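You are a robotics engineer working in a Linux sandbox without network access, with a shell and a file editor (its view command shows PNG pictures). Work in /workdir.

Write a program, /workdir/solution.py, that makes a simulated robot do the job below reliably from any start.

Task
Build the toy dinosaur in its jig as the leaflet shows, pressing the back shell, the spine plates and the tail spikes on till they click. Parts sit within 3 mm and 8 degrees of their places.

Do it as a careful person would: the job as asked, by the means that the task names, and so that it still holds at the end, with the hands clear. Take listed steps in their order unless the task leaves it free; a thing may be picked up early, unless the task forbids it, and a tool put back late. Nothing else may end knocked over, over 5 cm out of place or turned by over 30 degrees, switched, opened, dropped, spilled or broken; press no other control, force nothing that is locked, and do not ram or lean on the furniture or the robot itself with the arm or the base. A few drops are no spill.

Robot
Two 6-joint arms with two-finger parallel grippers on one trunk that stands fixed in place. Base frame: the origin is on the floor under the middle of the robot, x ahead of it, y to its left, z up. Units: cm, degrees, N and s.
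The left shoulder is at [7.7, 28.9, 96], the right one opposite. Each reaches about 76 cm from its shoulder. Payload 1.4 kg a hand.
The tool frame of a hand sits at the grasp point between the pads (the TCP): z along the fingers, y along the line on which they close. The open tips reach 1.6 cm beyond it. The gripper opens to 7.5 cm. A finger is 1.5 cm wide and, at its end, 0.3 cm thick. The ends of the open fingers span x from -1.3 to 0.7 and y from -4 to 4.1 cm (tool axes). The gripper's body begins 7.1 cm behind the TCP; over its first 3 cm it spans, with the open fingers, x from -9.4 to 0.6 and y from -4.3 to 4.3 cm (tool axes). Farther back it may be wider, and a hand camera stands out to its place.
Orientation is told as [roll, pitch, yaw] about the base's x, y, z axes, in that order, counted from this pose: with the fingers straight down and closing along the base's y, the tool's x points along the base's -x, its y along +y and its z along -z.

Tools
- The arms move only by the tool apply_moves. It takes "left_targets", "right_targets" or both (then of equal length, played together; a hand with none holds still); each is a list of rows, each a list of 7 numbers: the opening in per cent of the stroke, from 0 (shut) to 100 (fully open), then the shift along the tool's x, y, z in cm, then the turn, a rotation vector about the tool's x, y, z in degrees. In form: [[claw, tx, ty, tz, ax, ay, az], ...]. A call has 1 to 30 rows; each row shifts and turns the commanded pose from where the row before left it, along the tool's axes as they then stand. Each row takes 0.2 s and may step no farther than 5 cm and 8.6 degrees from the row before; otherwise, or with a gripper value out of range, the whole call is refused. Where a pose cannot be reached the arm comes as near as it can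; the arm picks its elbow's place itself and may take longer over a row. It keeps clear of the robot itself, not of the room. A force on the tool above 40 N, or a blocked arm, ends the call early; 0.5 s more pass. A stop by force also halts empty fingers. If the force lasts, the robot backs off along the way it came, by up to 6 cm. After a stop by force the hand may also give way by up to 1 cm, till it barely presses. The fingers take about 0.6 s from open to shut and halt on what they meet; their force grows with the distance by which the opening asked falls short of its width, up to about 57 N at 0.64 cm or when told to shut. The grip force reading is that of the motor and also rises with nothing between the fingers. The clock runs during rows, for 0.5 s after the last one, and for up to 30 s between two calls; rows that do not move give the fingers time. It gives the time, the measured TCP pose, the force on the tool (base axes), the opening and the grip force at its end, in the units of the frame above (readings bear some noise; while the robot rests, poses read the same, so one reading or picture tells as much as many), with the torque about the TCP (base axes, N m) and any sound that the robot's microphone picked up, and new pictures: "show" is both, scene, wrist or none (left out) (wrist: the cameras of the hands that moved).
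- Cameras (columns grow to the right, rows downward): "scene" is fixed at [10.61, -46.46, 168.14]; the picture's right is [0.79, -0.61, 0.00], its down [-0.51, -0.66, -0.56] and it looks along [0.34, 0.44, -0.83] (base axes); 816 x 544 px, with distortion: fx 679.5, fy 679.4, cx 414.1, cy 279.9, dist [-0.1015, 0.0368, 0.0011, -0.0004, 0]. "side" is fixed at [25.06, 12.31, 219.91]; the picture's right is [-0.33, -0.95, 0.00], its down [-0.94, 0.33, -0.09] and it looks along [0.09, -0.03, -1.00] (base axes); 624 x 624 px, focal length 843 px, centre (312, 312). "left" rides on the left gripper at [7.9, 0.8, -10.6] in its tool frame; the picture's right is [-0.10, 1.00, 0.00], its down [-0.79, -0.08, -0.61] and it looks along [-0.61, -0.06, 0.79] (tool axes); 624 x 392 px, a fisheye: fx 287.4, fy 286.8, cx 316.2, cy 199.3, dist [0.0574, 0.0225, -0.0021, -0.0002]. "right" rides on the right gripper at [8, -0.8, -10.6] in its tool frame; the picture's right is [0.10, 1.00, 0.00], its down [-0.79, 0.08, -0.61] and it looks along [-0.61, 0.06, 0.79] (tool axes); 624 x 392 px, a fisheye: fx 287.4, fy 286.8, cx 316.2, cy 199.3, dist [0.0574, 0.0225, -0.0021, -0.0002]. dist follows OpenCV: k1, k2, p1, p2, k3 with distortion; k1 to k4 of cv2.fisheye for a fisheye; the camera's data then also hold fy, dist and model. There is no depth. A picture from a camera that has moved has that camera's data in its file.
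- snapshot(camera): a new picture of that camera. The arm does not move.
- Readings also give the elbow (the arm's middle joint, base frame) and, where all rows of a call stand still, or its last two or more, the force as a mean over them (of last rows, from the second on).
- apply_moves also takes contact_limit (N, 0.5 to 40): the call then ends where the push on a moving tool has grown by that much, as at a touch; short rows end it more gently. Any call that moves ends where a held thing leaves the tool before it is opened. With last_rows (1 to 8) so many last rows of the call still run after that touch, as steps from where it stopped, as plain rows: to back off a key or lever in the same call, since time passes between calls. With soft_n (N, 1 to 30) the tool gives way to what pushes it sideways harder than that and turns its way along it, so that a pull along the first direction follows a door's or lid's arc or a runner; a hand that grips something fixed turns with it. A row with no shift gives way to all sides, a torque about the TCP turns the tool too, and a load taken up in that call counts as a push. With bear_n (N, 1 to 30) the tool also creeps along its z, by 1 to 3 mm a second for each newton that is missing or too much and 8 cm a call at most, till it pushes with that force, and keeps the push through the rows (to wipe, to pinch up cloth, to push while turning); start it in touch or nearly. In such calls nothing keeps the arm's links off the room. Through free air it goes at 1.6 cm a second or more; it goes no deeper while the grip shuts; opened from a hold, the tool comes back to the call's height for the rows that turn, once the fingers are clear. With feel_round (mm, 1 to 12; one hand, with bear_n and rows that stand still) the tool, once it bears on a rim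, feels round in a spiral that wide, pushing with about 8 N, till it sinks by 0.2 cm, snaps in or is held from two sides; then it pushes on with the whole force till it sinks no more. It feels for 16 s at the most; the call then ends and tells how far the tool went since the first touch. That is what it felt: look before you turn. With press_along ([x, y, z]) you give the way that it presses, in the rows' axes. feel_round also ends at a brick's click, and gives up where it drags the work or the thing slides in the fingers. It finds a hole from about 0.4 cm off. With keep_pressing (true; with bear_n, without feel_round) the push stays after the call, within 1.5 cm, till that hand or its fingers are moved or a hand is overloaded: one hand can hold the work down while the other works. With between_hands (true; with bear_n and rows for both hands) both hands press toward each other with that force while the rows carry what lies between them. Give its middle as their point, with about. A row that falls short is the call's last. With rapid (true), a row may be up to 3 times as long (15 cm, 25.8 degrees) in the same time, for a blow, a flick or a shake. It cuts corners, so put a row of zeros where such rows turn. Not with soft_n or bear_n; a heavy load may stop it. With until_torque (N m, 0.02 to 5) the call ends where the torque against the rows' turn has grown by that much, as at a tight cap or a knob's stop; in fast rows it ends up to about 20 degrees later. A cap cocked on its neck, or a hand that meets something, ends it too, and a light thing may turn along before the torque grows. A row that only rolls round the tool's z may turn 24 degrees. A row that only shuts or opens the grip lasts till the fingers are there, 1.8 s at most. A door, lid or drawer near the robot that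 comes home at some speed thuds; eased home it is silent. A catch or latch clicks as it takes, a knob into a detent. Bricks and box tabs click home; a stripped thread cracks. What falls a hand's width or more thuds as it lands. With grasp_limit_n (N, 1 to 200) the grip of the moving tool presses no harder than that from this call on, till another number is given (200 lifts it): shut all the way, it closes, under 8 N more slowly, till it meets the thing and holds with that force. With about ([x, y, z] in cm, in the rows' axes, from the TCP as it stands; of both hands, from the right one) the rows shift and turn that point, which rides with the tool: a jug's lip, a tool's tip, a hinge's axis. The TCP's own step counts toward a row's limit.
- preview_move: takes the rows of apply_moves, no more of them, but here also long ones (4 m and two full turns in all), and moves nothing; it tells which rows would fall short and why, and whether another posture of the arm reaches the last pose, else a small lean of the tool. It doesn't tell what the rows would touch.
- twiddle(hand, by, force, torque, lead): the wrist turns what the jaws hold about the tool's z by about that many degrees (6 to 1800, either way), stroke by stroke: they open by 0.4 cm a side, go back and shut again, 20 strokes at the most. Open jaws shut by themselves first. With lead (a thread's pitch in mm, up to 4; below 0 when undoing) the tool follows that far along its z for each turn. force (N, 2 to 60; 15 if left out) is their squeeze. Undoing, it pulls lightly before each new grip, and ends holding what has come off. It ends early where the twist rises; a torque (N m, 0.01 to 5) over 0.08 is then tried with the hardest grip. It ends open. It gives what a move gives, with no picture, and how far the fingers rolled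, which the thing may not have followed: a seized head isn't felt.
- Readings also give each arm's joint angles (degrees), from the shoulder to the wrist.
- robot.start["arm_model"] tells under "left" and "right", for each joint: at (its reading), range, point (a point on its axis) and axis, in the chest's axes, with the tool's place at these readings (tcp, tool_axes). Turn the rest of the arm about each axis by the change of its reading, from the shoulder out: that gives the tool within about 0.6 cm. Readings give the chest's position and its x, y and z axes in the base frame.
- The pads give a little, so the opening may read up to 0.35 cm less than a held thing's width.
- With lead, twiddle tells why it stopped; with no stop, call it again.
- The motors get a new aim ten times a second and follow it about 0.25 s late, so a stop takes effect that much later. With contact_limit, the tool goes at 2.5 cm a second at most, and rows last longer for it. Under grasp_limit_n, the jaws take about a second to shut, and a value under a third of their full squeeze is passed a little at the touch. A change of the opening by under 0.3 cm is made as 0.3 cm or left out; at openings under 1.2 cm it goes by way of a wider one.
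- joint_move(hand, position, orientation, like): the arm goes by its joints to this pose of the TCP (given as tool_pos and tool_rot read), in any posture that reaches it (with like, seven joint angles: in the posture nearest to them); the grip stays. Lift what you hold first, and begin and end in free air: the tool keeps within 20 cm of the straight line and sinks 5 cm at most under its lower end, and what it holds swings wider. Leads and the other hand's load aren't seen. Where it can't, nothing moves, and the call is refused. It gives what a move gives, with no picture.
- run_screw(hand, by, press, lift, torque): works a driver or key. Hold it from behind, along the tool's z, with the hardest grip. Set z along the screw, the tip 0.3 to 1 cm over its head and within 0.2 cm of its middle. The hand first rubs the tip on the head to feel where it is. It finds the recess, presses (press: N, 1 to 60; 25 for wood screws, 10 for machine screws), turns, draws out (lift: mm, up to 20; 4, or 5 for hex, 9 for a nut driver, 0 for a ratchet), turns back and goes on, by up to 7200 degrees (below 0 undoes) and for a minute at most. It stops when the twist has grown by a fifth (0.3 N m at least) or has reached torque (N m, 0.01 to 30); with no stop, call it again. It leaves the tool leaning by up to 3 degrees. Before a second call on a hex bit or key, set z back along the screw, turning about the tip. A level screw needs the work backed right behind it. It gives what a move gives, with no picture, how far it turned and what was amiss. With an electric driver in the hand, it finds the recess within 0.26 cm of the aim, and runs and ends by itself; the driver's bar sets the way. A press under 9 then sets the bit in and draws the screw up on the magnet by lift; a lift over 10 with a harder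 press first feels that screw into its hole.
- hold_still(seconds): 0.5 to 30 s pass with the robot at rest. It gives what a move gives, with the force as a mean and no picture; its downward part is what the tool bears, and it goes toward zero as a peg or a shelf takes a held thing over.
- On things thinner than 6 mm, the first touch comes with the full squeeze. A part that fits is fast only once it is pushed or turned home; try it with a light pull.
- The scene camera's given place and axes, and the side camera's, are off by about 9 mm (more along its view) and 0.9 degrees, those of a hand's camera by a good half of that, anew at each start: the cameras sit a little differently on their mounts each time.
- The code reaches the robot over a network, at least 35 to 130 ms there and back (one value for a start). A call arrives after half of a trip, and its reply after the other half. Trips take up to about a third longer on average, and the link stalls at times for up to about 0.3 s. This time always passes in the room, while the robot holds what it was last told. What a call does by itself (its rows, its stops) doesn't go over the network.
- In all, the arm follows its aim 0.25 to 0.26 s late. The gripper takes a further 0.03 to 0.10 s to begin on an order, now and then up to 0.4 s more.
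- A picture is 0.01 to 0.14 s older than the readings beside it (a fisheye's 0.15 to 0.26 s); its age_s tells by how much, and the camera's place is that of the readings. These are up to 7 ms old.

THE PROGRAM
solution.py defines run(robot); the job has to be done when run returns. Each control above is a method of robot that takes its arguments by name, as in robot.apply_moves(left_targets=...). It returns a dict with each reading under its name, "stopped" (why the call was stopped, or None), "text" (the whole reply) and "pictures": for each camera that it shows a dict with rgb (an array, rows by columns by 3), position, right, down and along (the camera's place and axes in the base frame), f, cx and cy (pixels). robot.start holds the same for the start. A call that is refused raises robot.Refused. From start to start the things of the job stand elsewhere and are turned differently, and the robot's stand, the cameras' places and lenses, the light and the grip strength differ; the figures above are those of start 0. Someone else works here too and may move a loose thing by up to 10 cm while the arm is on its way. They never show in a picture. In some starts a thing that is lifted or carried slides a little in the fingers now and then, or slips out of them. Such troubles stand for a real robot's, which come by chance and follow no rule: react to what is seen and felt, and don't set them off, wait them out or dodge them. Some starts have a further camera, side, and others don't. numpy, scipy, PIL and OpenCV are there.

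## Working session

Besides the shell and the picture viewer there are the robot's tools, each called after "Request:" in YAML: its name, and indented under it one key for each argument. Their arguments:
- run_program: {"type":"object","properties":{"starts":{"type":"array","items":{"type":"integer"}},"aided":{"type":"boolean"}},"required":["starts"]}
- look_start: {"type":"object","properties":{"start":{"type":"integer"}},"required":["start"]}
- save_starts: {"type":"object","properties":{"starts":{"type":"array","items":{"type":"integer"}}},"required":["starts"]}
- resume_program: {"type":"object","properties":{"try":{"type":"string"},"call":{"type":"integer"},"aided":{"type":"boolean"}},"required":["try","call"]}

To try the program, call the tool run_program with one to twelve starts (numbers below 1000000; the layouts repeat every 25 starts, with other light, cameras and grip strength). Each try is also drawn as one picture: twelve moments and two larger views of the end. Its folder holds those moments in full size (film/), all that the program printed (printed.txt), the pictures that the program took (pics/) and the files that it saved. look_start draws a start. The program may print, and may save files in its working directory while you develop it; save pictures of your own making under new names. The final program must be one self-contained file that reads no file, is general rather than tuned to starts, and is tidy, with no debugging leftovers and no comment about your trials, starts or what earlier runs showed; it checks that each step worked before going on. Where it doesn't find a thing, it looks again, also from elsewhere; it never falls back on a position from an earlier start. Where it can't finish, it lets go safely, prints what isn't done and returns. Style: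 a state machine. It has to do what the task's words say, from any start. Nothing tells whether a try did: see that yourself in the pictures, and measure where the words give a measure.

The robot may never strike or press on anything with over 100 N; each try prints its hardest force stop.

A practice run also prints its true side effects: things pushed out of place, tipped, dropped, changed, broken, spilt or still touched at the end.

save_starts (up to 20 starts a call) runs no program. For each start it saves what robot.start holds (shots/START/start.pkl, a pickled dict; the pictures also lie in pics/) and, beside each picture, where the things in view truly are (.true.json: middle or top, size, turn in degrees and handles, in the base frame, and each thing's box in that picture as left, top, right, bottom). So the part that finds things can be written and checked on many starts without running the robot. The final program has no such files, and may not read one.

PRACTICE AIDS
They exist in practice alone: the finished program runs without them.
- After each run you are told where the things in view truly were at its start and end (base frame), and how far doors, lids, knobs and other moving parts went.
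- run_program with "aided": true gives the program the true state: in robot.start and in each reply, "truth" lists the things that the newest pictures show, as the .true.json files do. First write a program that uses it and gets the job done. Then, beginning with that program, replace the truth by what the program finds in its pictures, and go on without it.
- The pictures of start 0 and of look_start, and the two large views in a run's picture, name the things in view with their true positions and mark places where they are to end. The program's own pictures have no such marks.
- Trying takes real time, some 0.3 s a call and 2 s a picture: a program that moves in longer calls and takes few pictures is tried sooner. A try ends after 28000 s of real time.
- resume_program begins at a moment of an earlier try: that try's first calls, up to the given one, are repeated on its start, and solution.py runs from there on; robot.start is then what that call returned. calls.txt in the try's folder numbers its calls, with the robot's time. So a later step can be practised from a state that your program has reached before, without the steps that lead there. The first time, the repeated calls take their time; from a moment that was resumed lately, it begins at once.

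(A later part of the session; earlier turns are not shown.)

```bash
cd /workdir && cat src/k_builder.py src/b2_leaflet.py
```

```text
# ---------------------------------------------------------------- the state machine

SURVEY_SPOTS = [(-8, 12), (14, 12), (14, 36), (-8, 36), (-8, -12), (14, -12), (14, -36), (-8, -36)]
FAR_SPOTS = [(24, 24), (24, -24), (0, 46), (0, -52), (22, 44), (22, -48)]
MOST_SETBACKS = 12


class Builder:
    """Each state is a method that does its share and returns the next state."""

    def __init__(self, robot):
        self.robot, self.scene = robot, Scene()
        jig = rough_jig_position([robot.start["pictures"][side] for side in ("left", "right")], self.scene.bench)
        self.arms = [Arm(robot, side, pose(-jig)) for side in ("left", "right")]
        self.arms[0].partner, self.arms[1].partner = self.arms[::-1]
        self.hands = {arm: Hand(arm, self.scene) for arm in self.arms}
        self.views, self.move, self.target, self.aim = [], None, None, None
        self.mishap, self.setbacks, self.may_press, self.unchecked = None, 0, True, False

    def run(self, state):
        while state is not None:
            checkpoint(self, state)  # dev
            try:
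                self.aim = None
                state = state()
            except (Mishap, self.robot.Refused) as mishap:
                note('MISHAP', mishap)  # dev
                self.mishap, self.setbacks = mishap, self.setbacks + 1
                if self.aim is not None and not isinstance(mishap, Upset):
                    self.scene.flops.append(self.aim)
                state = self.recover if self.setbacks < MOST_SETBACKS + 5 else self.finish

    def park(self, arm):
        posture = parking(arm, self.scene)
        if np.abs(arm.angles - posture).max() > 5:
            self.hands[arm].travel(posture)

    def look_at(self, point, distance):
        """A picture of a point, by the hand that gets the better one; or None."""
        options = [(cost + length(point - carry(arm.calibration.base, arm.chain.points[0])) / 10, k, angles)
                   for k, arm in enumerate(self.arms) for cost, angles in viewpoints(arm, point, distance, self.scene)[:1]]
        if not options:
            return None
        _, k, angles = min(options)
        arm = self.arms[k]
        self.park(arm.partner)
        arm.grip(STROKE)
        self.hands[arm].travel(angles)
        return self.scene.look(arm)

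    def planner_for_load(self, arm):
        """A planner for the part in a hand, and the costs that make it begin with the grasp that the hand has."""
        planner = Planner(self.scene, self.arms, arm.held, [self.hands[arm].hold, *grasps_of(arm.held.name)])
        start = np.full((2, len(planner.grasps)), np.inf)
        start[self.arms.index(arm), 0] = 0
        return planner, start

    def prepare(self):
        for arm in self.arms:
            arm.balance = neutral_balance(self.robot.start["pictures"][arm.side]["rgb"])
            arm.resync()
            arm.calibrate_mount()
            arm.grip(STROKE)
            self.scene.balance_colours(arm, self.scene.look(arm))
            self.views.append(self.scene.look(arm))
        return self.survey

    def survey(self):
        for spot in SURVEY_SPOTS:
            self.views.append(self.look_at(np.r_[spot, 0], 29))
        self.views = [view for view in self.views if view is not None]
        frame = leaflet_pose(self.views)
        if frame is not None:
            self.scene.leaflet.pose, self.scene.leaflet.shape = frame, make_leaflet((0.6, 0.6, 0))
        Search(self.scene, self.views).run()
        self.views = []
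        note('missing', self.scene.missing())  # dev
        return self.search

    def search(self):
        """Looks for what is missing: round where it was last seen, then everywhere."""
        spots, views = [spot + 8 * offset for spot in self.scene.last_seen for offset in ROUND_ABOUT], []
        for spot in spots + [np.r_[spot, 0] for spot in SURVEY_SPOTS + FAR_SPOTS]:
            if not self.scene.missing():
                break
            view = self.look_at(spot, 24)
            if view is not None:
                self.scene.review(view)
                views.append(view)
                found = Search(self.scene, views[-4:]).run() if len(views) > 1 else []
                note('found', [(p.name, p.centre.round(1), round(p.score, 2)) for p in found], 'missing', self.scene.missing())  # dev
        self.scene.last_seen = []
        return self.choose

    def choose(self):
        """Picks the next site to fill, and plans how."""
        sites = next((todo for step in self.scene.steps if (todo := [site for site in step if not site.done])), None)
        if self.unchecked and (sites is None or sites[0].kind == "back"):
            return self.inspect
        if sites is None:
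            return self.finish
        if self.target not in sites:
            self.target, self.setbacks = sites[0], 0
        if self.setbacks > MOST_SETBACKS:
            return self.finish
        if self.scene.last_seen:
            return self.search
        seated = self.target.part
        if seated is not None and seated.name == self.target.kind and self.may_press:
            return self.press_home
        parts = [part for part in self.scene.parts if part.name == self.target.kind and not part.fixed]
        if not parts:
            self.scene.last_seen.append(self.target.pose[:3, 3])
            raise Mishap(f"no {self.target.kind} is to be seen")
        self.move = next_move(self.scene, self.arms, parts if seated is None else [seated], self.target)
        note('PLAN', self.target.name, self.move.arm.side, 'cost %.1f' % self.move.cost, 'from', self.move.part.centre.round(1), 'to', self.move.site and self.move.site.name, self.move.pose[:3, 3].round(1), 'rough' * self.move.grasp.rough, self.move.grasp.frame[:3].T.round(2).tolist()[1:])  # dev
        if not np.isfinite(self.move.cost):
            self.scene.forget(self.move.part)
            raise Mishap(f"no {self.target.kind} is within reach")
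        self.setbacks += self.move.site is not self.target
        return self.fetch

    def fetch(self):
        move = self.move
        self.park(move.arm.partner)
        self.aim = move.arm, move.part.pose @ move.grasp.frame
        self.hands[move.arm].take(move.part, move.grasp)
        return self.deliver

    def deliver(self):
        move, self.may_press = self.move, True
        self.unchecked |= move.part.name != "back"
        self.park(move.arm.partner)
        self.aim = move.arm, (np.eye(4) if move.site is None else move.site.pose) @ move.pose @ move.grasp.frame
        if move.site is None:
            self.hands[move.arm].set_down(move.pose)
        else:
            self.hands[move.arm].insert(move.site, move.pose)
        return self.choose

    def press_home(self):
        """Presses home the part that sits loose in the target."""
        part, self.may_press = self.target.part, False
        poke = part.name == "back"
        grasps = make_pokes() if poke else [grasp.turned(turn) for grasp in grasps_of(part.name)
                                            for turn in twins(part.name) if grasp.frame[2, 2] < -0.5]
        planner = Planner(self.scene, self.arms, part, grasps)
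        move = planner.move(planner.costs(part.pose, None if poke else self.target), None, part.pose)
        note('PRESS', move.arm.side, 'cost %.1f' % move.cost, move.grasp.frame[:3].T.round(2).tolist()[1:])  # dev
        if np.isfinite(move.cost):
            self.park(move.arm.partner)
            self.aim = move.arm, part.pose @ move.grasp.frame
            (Hand.press_on if poke else Hand.press_in)(self.hands[move.arm], part, move.grasp)
        if not self.target.done:
            raise Mishap(f"the {part.name} does not snap")
        return self.choose

    def inspect(self):
        """Looks the work over from both sides, and forgets the limbs that are not in their places."""
        self.unchecked = False
        limbs = {site.part: [] for site in itertools.chain(*self.scene.steps[1:3]) if site.part is not None}
        for arm, y in zip(self.arms, (6, -8)):
            self.park(arm.partner)
            for _, posture in viewpoints(arm, np.array([0, y, 5]), 20, self.scene)[:1]:
                self.hands[arm].travel(posture)
                view = self.hands[arm].look(*limbs)
                for part, qualities in limbs.items():
                    if view.faces(part) and share_in_sight(part, view.eye, self.scene.bodies(part) + view.blockers) > 0.3:
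                        qualities.append(part.quality)
        note('INSPECT', *('%s %s %s' % (p.name, np.round(q, 2), show(twist_between(p.site.pose, p.pose, p.pivot))) for p, q in limbs.items()))  # dev
        for part, qualities in limbs.items():
            if max(qualities, default=1) < 0.35 and not self.scene.steps[3][0].done:
                self.scene.forget(part)
        return self.choose

    def recover(self):
        """Gets the hands clear after a mishap."""
        for arm, hand in self.hands.items():
            if arm.held is None and arm.opening == 0:
                arm.grip(max(arm.width + 1, 1.5))
            if arm.pose[2, 3] < 15:
                with contextlib.suppress(Mishap):
                    hand.relax()
                    hand.rise(3)
            with contextlib.suppress(self.robot.Refused):
                arm.resync()
        return self.replan if any(arm.held for arm in self.arms) else self.choose

    def replan(self):
        """Finds where the held part can go with the grasp that the hand has now."""
        arm = next(arm for arm in self.arms if arm.held is not None)
        planner, start = self.planner_for_load(arm)
        ends, direct = planner.ends(self.target), not (self.hands[arm].hold.rough or isinstance(self.mishap, Stuck))
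        self.move = planner.plan(self.target, start, ends, direct and self.setbacks <= MOST_SETBACKS)
        if not np.isfinite(self.move.cost):
            self.move = planner.detour(self.target, start, ends)
        note('REPLAN', 'cost %.1f' % self.move.cost, 'to', self.move.site and self.move.site.name, self.move.pose[:3, 3].round(1))  # dev
        return self.deliver if np.isfinite(self.move.cost) else self.finish

    def finish(self):
        """Lays down on the mat what is still held, and takes the hands away."""
        for arm, hand in self.hands.items():
            with contextlib.suppress(Mishap, self.robot.Refused):
                if arm.held is not None:
                    planner, start = self.planner_for_load(arm)
                    move = planner.tumble(start)
                    if np.isfinite(move.cost):
                        hand.set_down(move.pose)
            with contextlib.suppress(Mishap, self.robot.Refused):
                self.park(arm)
        return self.report

    def report(self):
        todo = [site.name for step in self.scene.steps for site in step if not site.done]
        print("Not done: " + ", ".join(todo) if todo else "The dinosaur is built.")


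def run(robot):
    builder = Builder(robot)
    builder.run(builder.prepare)


# ---------------------------------------------------------------- what the leaflet shows

# Per kind of part, how it goes home: the point of it that has to be steered, the height over its seat at which
# it is clear of everything there, by how much it stands off along its own x below that, the heights at which
# it meets a rim, and the height and the sideways miss under which it has surely gone in.
Entry = collections.namedtuple("Entry", "key clear aside gates inside leeway", defaults=[0.45])
ENTRIES = {"belly": Entry((0, 0, -2), 1.5, 0, (0.6,), 0.4),
           "leg": Entry((-0.3, 0, 4.35), 4.9, 0.6, (1.15,), 0.55),
           "head": Entry((-0.3, 0, 1.05), 1.7, 0.5, (1.4,), 0.6),
           "tail": Entry((-0.3, 0, 1.05), 1.7, 0.5, (1.4,), 0.6),
           "back": Entry((0, 0, -0.6), 2.0, 0, (0.95, 0.62), 0.42),
           "spike": Entry((0, 0, -0.63), 0.63, 0, (0.65,), 0.33, 0.35),
           **{kind: Entry((0, 0, -0.7), 0.7, 0, (0.72,), 0.36, 0.35) for kind in PLATES}}
# Per kind of part, by how much it may be shifted and turned as it sits in its place, along and about the jig's axes.
PLAY = {"belly": ([0.08, 0.15, 0.01], [0.4, 1, 1]), "back": ([0.1, 0.17, 0.08], [0.7, 1.5, 1]),
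        "leg": ([0.15, 0.18, 0.02], [2, 1.5, 2.5]), "head": ([0.15, 0.18, 0.01], [0.7, 6, 2.5]),
        "tail": ([0.15, 0.18, 0.01], [0.7, 6, 2.5]), **{kind: ([0.12, 0.12, 0.05], 2.5) for kind in ("spike", *PLATES)}}


class Site:
    """A place for a part: on the bench, or on the part that sits in another site."""

    def __init__(self, name, kind, host, position, yaw=0, snaps=False):
        self.name, self.kind, self.host, self.snaps = name, kind, host, snaps
        self.local = pose(position, rotation(Z * yaw))
        self.part, self.done = None, False

    @property
    def pose(self):
        if self.host is None:
            return self.local
        return (self.host.pose if self.host.part is None else self.host.part.pose) @ self.local

    @property
    def ideal(self):
        """The pose that it has if every part under it sits just where it should."""
        return self.local if self.host is None else self.host.ideal @ self.local

    @property
    def rolls(self):
        """Whether a push at its side would roll the part that it is on."""
        return self.host is not None and self.host.kind in ("head", "tail") and self.kind in PLATES

    def takes(self, kind):
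        """Whether a part of this kind can be put here now. Any plate stands in any slot."""
        fits = kind == self.kind or kind in PLATES and self.kind in (None, *PLATES)
        return fits and self.part is None and (self.host is None or self.host.done)


def make_steps():
    """The leaflet's steps, each a list of sites that may be filled in any order."""
    small, medium, large = PLATES
    belly = Site("belly shell", "belly", None, (0, 0, 5.87), 90)
    legs = [Site("leg", "leg", belly, (x, 2.75 * side, -4.87), 90 * side) for x in (3.2, -3.2) for side in (1, -1)]
    head = Site("head", "head", belly, (6.85, 0, -1.67))
    tail = Site("tail", "tail", belly, (-6.85, 0, -1.67), 180)
    back = Site("back shell", "back", belly, (0, 0, 0), snaps=True)
    ridge = [Site(kind + " on the back", kind, back, (x, 0, z), snaps=True)
             for (x, z), kind in zip(BACK_SLOTS, (small, medium, large, medium, small))]
    ends = [Site(f"{kind} on the {host.name}", kind, host, (x, 0, z), snaps=True)
            for (x, z), kind, host in zip([NECK_SLOT, *TAIL_SLOTS], (small, medium, small), (head, tail, tail))]
    spikes = [Site("tail spike", "spike", tail, hole, snaps=True) for hole in CLUB_HOLES]
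    return [[belly], legs, [head, tail], [back], ridge, ends, spikes]


def make_rack_slots():
    return [Site("rack", None, None, (x, -25.76 - 5 * k, 1.2), 90) for x in (5, 10.5) for k in range(4)]
```

```bash
cd /workdir && cat src/g_scene.py src/h_finding.py
```

```text
# ---------------------------------------------------------------- the scene

ROUND_ABOUT = np.array([0 * X, -X, Y, X, -Y])


def neutral_balance(rgb):
    """The colour cast of a picture, judged by its nearly grey parts."""
    rgb = rgb[::3, ::3].reshape(-1, 3).astype(float)
    colours, cast = chroma(rgb[(rgb.mean(1) > 90) & (rgb.mean(1) < 235)]), np.zeros(2)
    for radius in (0.2, 0.12, 0.07, 0.05):
        near = np.linalg.norm(colours - cast, axis=1) < radius
        if near.sum() > 50:
            cast = np.median(colours[near], 0)
    return cast


def rough_jig_position(pictures, bench):
    """Where the jig's origin lies in the base frame, roughly, by the colours of mat and jig."""
    cell, height = 0.5, 72.8
    ground = flat(np.mgrid[0:90:cell, -95:95:cell].reshape(2, -1).T, height)
    patch = flat(np.mgrid[-22:22:cell, -54:46:cell].reshape(2, -1).T, 0)
    painted = first_hit(bench, 500 * Z, unit(patch - 500 * Z))[1].reshape(88, 200)
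    score = 0
    for picture in pictures:
        view = View(picture, camera_pose(picture), neutral_balance(picture["rgb"]))
        pixels = view.project(ground).reshape(180, 380, 2)
        colours = view.sample(pixels)
        seen = view.contains(pixels) & (colours.mean(2) > 70)
        for paint, weight in ((MAT, 1), (BLUE, 3)):
            match = ((paint_match(colours, paint) - 0.3) * seen).astype(np.float32)
            score += weight * cv2.matchTemplate(match, (painted == paint) - np.float32(0.3), cv2.TM_CCORR)
    x, y = np.unravel_index(np.argmax(score), score.shape)
    return np.array([x * cell + 22, y * cell - 95 + 54, height])


def leaflet_pose(views):
    """The pose that puts the leaflet's dark picture, seen from above, where the views show it."""
    def on_page(*rows):
        spots = np.vstack([np.linspace(*row) for row in rows])
        return np.c_[0.5 * spots[:, 1], -spots[:, 0], 0.866 * spots[:, 1]]

    dark = on_page(((1.5, 2.8), (18.7, 2.8), 8), ((1.5, 7.5), (18.7, 7.5), 8), ((-16.8, 5.9), (-4.5, 2.6), 5),
                   ((1.4, 4), (1.4, 6.5), 3), ((18.8, 4), (18.8, 6.5), 3))
    light = on_page(((1.5, 1.8), (18.7, 1.8), 8), ((1.5, 8.5), (18.7, 8.5), 8), ((-16.8, 4.4), (-6, 1.8), 5),
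                    ((0.4, 4), (0.4, 6.5), 3), ((19.8, 4), (19.8, 6.5), 3))
    shades = [np.where(v.open_pixels, np.log(v.image.mean(2) + 10), np.nan).astype(np.float32) for v in views]
    best = np.array([22.0, 0, 0])
    for span in ((9, 14, 12), (1, 1.2, 2)):
        tries = best + np.array(list(itertools.product(*map(np.linspace, -np.array(span), span, (25, 31, 11)))))
        frames = np.array([pose((x, y, TABLE_Z), rotation(Z * yaw)) for x, y, yaw in tries])
        score = 0
        for view, shade in zip(views, shades):
            a, b = (cv2.remap(shade, view.project(carry(frames, points)).astype(np.float32), None,
                              cv2.INTER_NEAREST, borderValue=np.nan) for points in (light, dark))
            score += np.nansum(np.clip(a - b, -0.5, 0.5), axis=1)
        best = tries[np.argmax(score)]
    return frames[np.argmax(score)] if score.max() > 12 else None


class Scene:
    """What is known of the table and the things on it."""

    def __init__(self):
        self.bench = make_bench()
        self.leaflet = Body(make_leaflet((4.5, 6, 0)), pose((20, -2, TABLE_Z)), "leaflet")
        self.fixtures = [self.leaflet, WALL, TRAY]
        self.parts, self.last_seen = [], []
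        self.flops = []  # (arm, pose of its tool) where something has gone wrong
        self.steps = make_steps()
        self.sites = [*itertools.chain(*self.steps), *make_rack_slots()]

    def bodies(self, *without):
        return [*self.bench, *self.fixtures, *(part for part in self.parts if part not in without)]

    def missing(self):
        return [kind for kind, count in COUNTS.items() if sum(part.name == kind for part in self.parts) < count]

    def overlaps(self, part):
        skin = carry(part.pose, part.shape.skin)
        return any(other.shape.clearance(carry(inverse(other.pose), skin), 0).min() < -0.35
                   for other in self.bodies(part) if other is not self.bench[1])

    def ground(self, points):
        """The height of the table or the bench under each point."""
        eye = 2000 * Z
        rays = unit(np.atleast_2d(points) - eye)
        return np.maximum(eye[2] + rays[:, 2] * first_hit(self.bench, eye, rays)[0], TABLE_Z).round(1)

    def resting(self, part, downs=None):
        """The nearest poses in which a part lies flat, one for each level under it."""
        down = max((part.pose[:3, :3] @ unit(d) for d in downs or RESTS[part.name]), key=lambda d: -d[2])
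        frame = twisted(part.pose, np.r_[0, 0, 0, turn_onto(down, -Z)], part.centre)
        skin, bottom = carry(frame, part.shape.skin), carry(frame, part.shape.corners)[:, 2].min()
        return [shifted(frame, Z * (h - bottom)) for h in np.unique(self.ground(skin[skin[:, 2] < bottom + 0.5]))]

    def nearest_rest(self, part, downs=None):
        return min(self.resting(part, downs), key=lambda frame: length(twist_between(frame, part.pose, part.pivot)[:3]))

    def seems_flat(self, part):
        """Whether a loose part is near a flat pose; it has to be nearer where it might lean on a step."""
        rest = self.nearest_rest(part)
        skin, twist = carry(rest, part.shape.skin), twist_between(part.pose, rest, part.pivot)
        steps = np.ptp(self.ground(skin[skin[:, 2] < skin[:, 2].min() + 1.2])) > 0
        return abs(twist[2]) < 0.3 and length(twist[3:]) < (3.5 if steps else 9)

    def measure(self, part, views, reaches=(8, 4), most=150):
        """Fits a loose part to the views. Returns how well they bear that out."""
        pairs, bodies, rests = [(v, part) for v in views if v.faces(part)], self.bodies(), self.resting(part)
        part.prior = (blend(rests[0], rests[-1], 0.5), stiffness([1, 1, 0.5 if len(rests) > 1 else 0.2], [5, 5, 15]))
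        outlines = fit(pairs, [part], bodies, reaches, most)
        part.lies_flat = self.seems_flat(part)
        if part.lies_flat:
            part.prior = (self.nearest_rest(part), stiffness([1, 1, 0.015], [0.4, 0.4, 15]))
            outlines = fit(pairs, [part], bodies, (5, 3), most)
        return support(outlines)

    def locate(self, view, bodies):
        """Fits the view to the bench. Returns how well the picture bears that out."""
        pairs, start = [(view, body) for body in self.bench], view.pose
        spread = np.sqrt(np.diag(np.linalg.inv(view.prior[1])))
        if spread.max() < 0.5:
            quality = support(fit(pairs, [view], bodies, (8, 4)))
            if quality > 0.45:
                return quality
        lost = spread[:3].max() > 1.2
        for shift in ROUND_ABOUT if lost else ROUND_ABOUT[:1]:
            view.pose = shifted(start, 3 * shift)
            pan_onto(view, self.bench, bodies, 20 if shift.any() else 50)
            quality = (least_support if lost else support)(fit(pairs, [view], bodies, (20, 10, 5, 4)))
            if quality > 0.45:
                break
        return quality

    def expectation(self, part, view):
        """The prior of a part's pose. Its height and tilt follow from what it rests on; a low view can't tell its range."""
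        if part.site is not None:
            return part.site.pose if part.name in ("spike", *PLATES) else part.site.ideal, stiffness(*PLAY[part.name])
        if part.lies_flat:
            sight = unit(part.centre - view.eye)
            spread = [0.4 * sight[2] ** 2 + 0.01, 0.4, 0.015]
            return self.nearest_rest(part), stiffness(spread, [0.4, 0.4, 5], rotation(Z * heading(sight)))
        return part.pose, stiffness([0.3, 0.3, 0.08], 3)

    def track(self, part, view, bodies):
        """Fits a known part, with all that is fast on it, to a view. It may have slid in its place, or rolled."""
        starts, fits, reaches = [part.pose], [], (10, 5)
        part.lies_flat = part.site is None and (part.lies_flat or self.seems_flat(part))
        if part.name == "spike" and part.lies_flat:
            rests = [self.nearest_rest(part, [down]) for down in RESTS[part.name]]
            starts += [rest @ pose(Y * roll) for rest in rests for roll in (0, -0.6, 0.6)]
        if part.site is not None:
            starts, reaches = [shifted(self.expectation(part, view)[0], Y * slide) for slide in (0, -0.2, 0.2)], (6, 4)
        pairs, bias = [(view, other) for other in self.parts if other.root is part], 0.08 * (part.site is None)
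        for part.pose in starts:
            part.prior = self.expectation(part, view)
            fits.append((support(fit(pairs, [part], bodies, reaches)), part.pose, part.prior))
        part.quality, part.pose, part.prior = max(fits, key=lambda found: found[0] + bias * (found is fits[0]))

    def refine(self, view, parts, bodies):
        """Fits these parts, those that they sit on, and the view itself."""
        hosts = [part.site.host.part for part in parts if part.root is part and part.site and part.site.host]
        before = {part.root: part.root.pose for part in (*hosts, *parts)}
        for part in before:
            self.track(part, view, bodies)
            if part.quality < 0.35:
                part.pose = before[part]
        seen = [part for part in before if part.quality >= 0.35]
        if seen:
            pairs = [(view, body) for body in self.bench + [part for part in self.parts if part.root in seen]]
            view.quality = support(fit(pairs, [view, *seen], bodies, (4, 3)))
        return before  # dev

    def has_moved(self, part, view, motion):
        """Whether a part, with all that is fast on it, fits a view better if it has moved like this."""
        before, pairs = part.pose, [(view, other) for other in self.parts if other.root is part]
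        part.pose = motion @ before
        part.prior = (part.pose, stiffness([0.4, 0.4, 0.25], 6))
        quality = support(fit(pairs, [part], self.bodies(), (12, 6, 4)))
        note('  lifted? %.2f %.2f' % (part.quality, quality), show(twist_between(before, part.pose, part.pivot)))  # dev
        moved = quality > part.quality + 0.05 and part.centre[2] > carry(before, part.shape.centre)[2] + 0.4
        part.pose = before
        return moved

    def look(self, arm, *parts):
        """Takes a picture, and corrects by it the poses of the hand and of these parts."""
        view, bodies = arm.view(), self.bodies() + gripper(arm.partner.pose, arm.partner.width)
        view.quality = self.locate(view, bodies)
        self.before = {part: part.pose for part in self.parts}  # dev
        self.refine(view, parts, bodies)
        prior = arm.pose  # dev
        if view.quality > 0.45:
            arm.calibration.learn(view.pose @ inverse(arm.mount), view.covariance)
        view.pose = arm.pose @ arm.mount
        belief(self, arm)  # dev
        note(' look#%d %.2f' % (pictures(), view.quality), show(twist_between(prior, arm.pose)), *('| %s %.2f %s' % (p.name, p.quality, show(twist_between(f, p.pose, p.pivot))) for p, f in self.before.items() if p in parts and p.root is p or p.root is p and p is not arm.held and np.abs(p.pose - f).max() > 1e-6))  # dev
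        return view

    def forget(self, part):
        self.last_seen.append(part.centre * [1, 1, 0])
        part.move_to(part.pose)
        self.parts.remove(part)

    def is_gone(self, view, part):
        """Whether a view plainly shows that a part is not where it was."""
        pixels = np.argwhere(cv2.erode(view.covered_by([part]), np.ones((3, 3))) & view.open_pixels)[:, ::-1]
        if len(pixels) < 60 or unit(view.eye - part.centre)[2] < 0.35:
            return False
        pixels = pixels[::len(pixels) // 200 + 1]
        free = first_hit([part, *self.bodies(part), *view.screens], view.eye, view.rays(pixels))[2] == 0
        return free.mean() > 0.7 and paint_match(view.sample(pixels[None, free])[0], part.paint).mean() < 0.2

    def review(self, view, *without):
        """Forgets the loose parts that have been moved. Returns whether there were any."""
        gone = [part for part in self.parts
                if part not in without and not part.fixed and view.faces(part, 35) and self.is_gone(view, part)]
        for part in gone:
            note('GONE', part.name, part.centre)  # dev
            self.forget(part)
        return bool(gone)

    def balance_colours(self, arm, view):
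        """Sets a camera's colour balance by the mat in one of its pictures."""
        points = flat(np.mgrid[-16:15:1.5, -46:38:1.5].reshape(2, -1).T)
        pixels = view.project(points)
        seen = view.contains(pixels) & (first_hit(self.bench + view.blockers, view.eye, unit(points - view.eye))[1] == MAT)
        arm.balance = arm.balance + np.median(chroma(view.sample(pixels[None, seen])[0]), 0) - MAT_CHROMA


# ---------------------------------------------------------------- finding parts

class Search:
    """Explains the coloured patches in some views by the parts that are still missing."""

    def __init__(self, scene, views):
        self.scene, self.views = scene, views
        self.backdrops = {view: self.backdrop(view) for view in views}
        self.evidence = functools.cache(self.evidence)

    def backdrop(self, view):
        """Masks of where a view shows the table's working area, the white things on it, and the mat."""
        rays = view.rays(np.mgrid[1:view.size[0]:3, 1:view.size[1]:3].T.reshape(-1, 2))
        _, paint, which = first_hit([self.scene.leaflet, *self.scene.bench], view.eye, rays)
        x, y, _ = (view.eye + rays * (2 - view.eye[2]) / np.minimum(rays[:, 2:], -1e-3)).T
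        x0, x1, y0, y1 = TABLE_EDGES
        masks = (x < x0) | (x > x1) | (y < y0) | (y > y1) | (which == 0), paint == WHITE, paint == MAT
        away, white, mat = (cv2.dilate(cv2.resize(np.uint8(mask).reshape(-1, (view.size[0] + 1) // 3), tuple(view.size)),
                                       np.ones((5, 5))) > 0 for mask in masks)
        return view.open_pixels & ~away, white, mat

    def evidence(self, view, paint):
        """Per pixel: 1 if it shows the paint and no known part does, -1 if surely not, else 0."""
        area, white, mat = self.backdrops[view]
        shows = view.paints == paint
        if paint == CREAM:
            shows |= (view.paints == GLARE) & mat & ~white
        shows = cv2.morphologyEx(np.uint8(shows), cv2.MORPH_OPEN, np.ones((3, 3))) > 0
        parts = [part for part in self.scene.parts if part.pose is not None and view.faces(part, 200)]
        known = cv2.dilate(view.covered_by([part for part in parts if part.paint == paint]), np.ones((5, 5))) > 0
        hidden = white | (view.covered_by(parts) > 0) | (view.paints == GLARE)
        if paint == CREAM:
            hidden |= mat & (view.paints != MAT)
        return np.select([~area | known, shows, hidden], [0, 1, 0], -1).astype(np.float32)

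    def patches(self, paint, least_area):
        """(view, pixel, area in square cm) of the unexplained patches of a paint, the plainest first."""
        found = []
        for view in self.views:
            evidence = self.evidence(view, paint)
            count, labels, stats, middles = cv2.connectedComponentsWithStats(np.uint8(evidence > 0))
            cut = np.bincount(labels[cv2.erode(np.abs(evidence), np.ones((3, 3))) == 0], minlength=count)
            for size, middle, cut_off in list(zip(stats[:, 4], middles, cut))[1:]:
                distance = length(view.on_level(middle, 1) - view.eye)
                area = size * (distance / view.focal[0]) ** 2
                if size > 25 and distance < 50 and least_area < area < 160:
                    found.append((distance * (1 + 0.5 * cut_off / size ** 0.5), view, middle, area))
        return [patch[1:] for patch in sorted(found, key=lambda patch: patch[0])]

    def guesses(self, view, pixel, kind):
        """(score, pose) of a part's resting poses whose silhouette best fits a patch."""
        shape, ground = SHAPES[kind], self.scene.ground(view.on_level(pixel, 1))[0]
        zoom = min(1, 16 * length(view.on_level(pixel, 1) - view.eye) / (shape.radius * view.focal[0]))
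        warp = np.c_[np.eye(2) * zoom, 36 - pixel * zoom]
        evidence = cv2.warpAffine(cv2.GaussianBlur(self.evidence(view, shape.paints[0]), (0, 0), 0.4 / zoom), warp, (73, 73))
        found = []
        for down in RESTS[kind]:
            lying = turned(turn_onto(down, -Z)) @ pose(-shape.centre)
            height = ground - carry(lying, shape.corners)[:, 2].min()
            frames = np.array([turned(Z * yaw) @ lying for yaw in range(0, 360, 15)])
            silhouettes = (view.project(carry(frames, shape.corners) + view.on_level(pixel, height)) - pixel) * zoom + 23
            for frame, corners in zip(frames, silhouettes):
                inside = fill_silhouette(np.zeros((47, 47), np.float32), shape, corners)
                template = 1.7 * inside - 0.7 * cv2.dilate(inside, np.ones((5, 5)))
                _, score, _, spot = cv2.minMaxLoc(cv2.matchTemplate(evidence, template, cv2.TM_CCORR))
                centre = view.on_level(pixel + (np.array(spot) - 13) / zoom, height)
                found.append((score / np.abs(template).sum(), shifted(frame, centre)))
        return found

    def agreement(self, part):
        """How far the part's silhouette shows its paint in all the views, from -1 to 1."""
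        total = weight = 0
        for view in self.views:
            if view.faces(part):
                inside = self.evidence(view, part.paint)[cv2.erode(view.covered_by([part]), np.ones((3, 3))) > 0]
                total, weight = total + inside.sum(), weight + np.abs(inside).sum() + 0.05 * len(inside)
        return total / max(weight, 20)

    def rated(self, part, view):
        """(score, part) after a fit to one view and then to all. In doubt, a part stands the right way up."""
        self.scene.measure(part, [view], (8, 4))
        quality = self.scene.measure(part, self.views, (10, 5))
        return min(quality + 0.2, 1) * self.agreement(part) + 0.3 * (quality - 0.8) + 0.03 * (part.pose[2, 2] > 0.9), part

    def candidates(self, view, pixel, kinds):
        """(score, part) for the likeliest explanations of a patch."""
        tried, found = [], []
        ranked = sorted(((score, kind, frame) for kind in kinds for score, frame in self.guesses(view, pixel, kind)),
                        key=lambda guess: -guess[0])
        for score, kind, frame in ranked:
            if score < max(0.25, ranked[0][0] - 0.15) or len(found) == 8:
                break
            if not any(kind == other and mismatch(kind, frame, done)[1] < 25 for other, done in tried):
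                tried.append((kind, frame))
                found.append(self.rated(Part(kind, frame), view))
        for _, part in sorted(found, key=lambda candidate: -candidate[0])[:1]:
            if RESTS[part.name][0][2] < 0 and part.pose[2, 2] < 0.9:
                upright = pose(part.centre, rotation(Z * heading(part.pose[:3, 0]))) @ pose(-part.shape.centre)
                found.append(self.rated(Part(part.name, upright), view))
        return found

    def seated(self):
        """Adds the parts that stand in a site, as the plates do in their rack."""
        for site in self.scene.sites:
            parts = [Part(kind, site.pose) for kind in self.scene.missing() if site.takes(kind)]
            part = max(parts, key=self.agreement, default=None)
            if part is None or self.agreement(part) < 0.6:
                continue
            part.prior, views = (site.pose, stiffness(*PLAY[part.name])), [v for v in self.views if v.faces(part)]
            quality = support(fit([(view, part) for view in views], [part], [*self.scene.bodies(), part], (6, 4)))
            note('  seated', part.name, '%.2f' % quality)  # dev
            if quality > 0.28:
                part.move_to(site.pose, site)
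                self.scene.parts.append(part)
                self.evidence.cache_clear()

    def run(self):
        """Adds the parts that are found to the scene, the surest first, and returns the loose ones."""
        self.seated()
        added, studied = [], {}
        for bar, paint in itertools.product((0.75, 0.6, 0.4), (GREEN, TEAL, YELLOW, ORANGE, RED, CREAM)):
            while kinds := [kind for kind in self.scene.missing() if SHAPES[kind].paints[0] == paint]:
                part = self.best(kinds, bar, studied)
                if part is None:
                    break
                self.scene.parts.append(part)
                self.evidence.cache_clear()
                added.append(part)
        return added

    def best(self, kinds, bar, studied):
        """A part of one of these kinds that explains some patch with a score over the bar."""
        for view, pixel, area in self.patches(SHAPES[kinds[0]].paints[0], 0.4):
            fitting = [kind for kind in kinds if 0.12 < area / SHAPES[kind].radius ** 2 < 6]
            key = view, *pixel, *fitting
            if key not in studied:
                studied[key] = self.candidates(view, pixel, fitting) if fitting else []
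            for score, part in sorted(studied[key], key=lambda candidate: -candidate[0]):
                if score > bar and self.agreement(part) > bar and not self.scene.overlaps(part):
                    part.score = score; part.rivals = [(p.name, round(s, 2)) for s, p in studied[key] if p is not part and (p.name != part.name or mismatch(p.name, p.pose, part.pose)[1] > 20)]  # dev
                    return part
        return None
```

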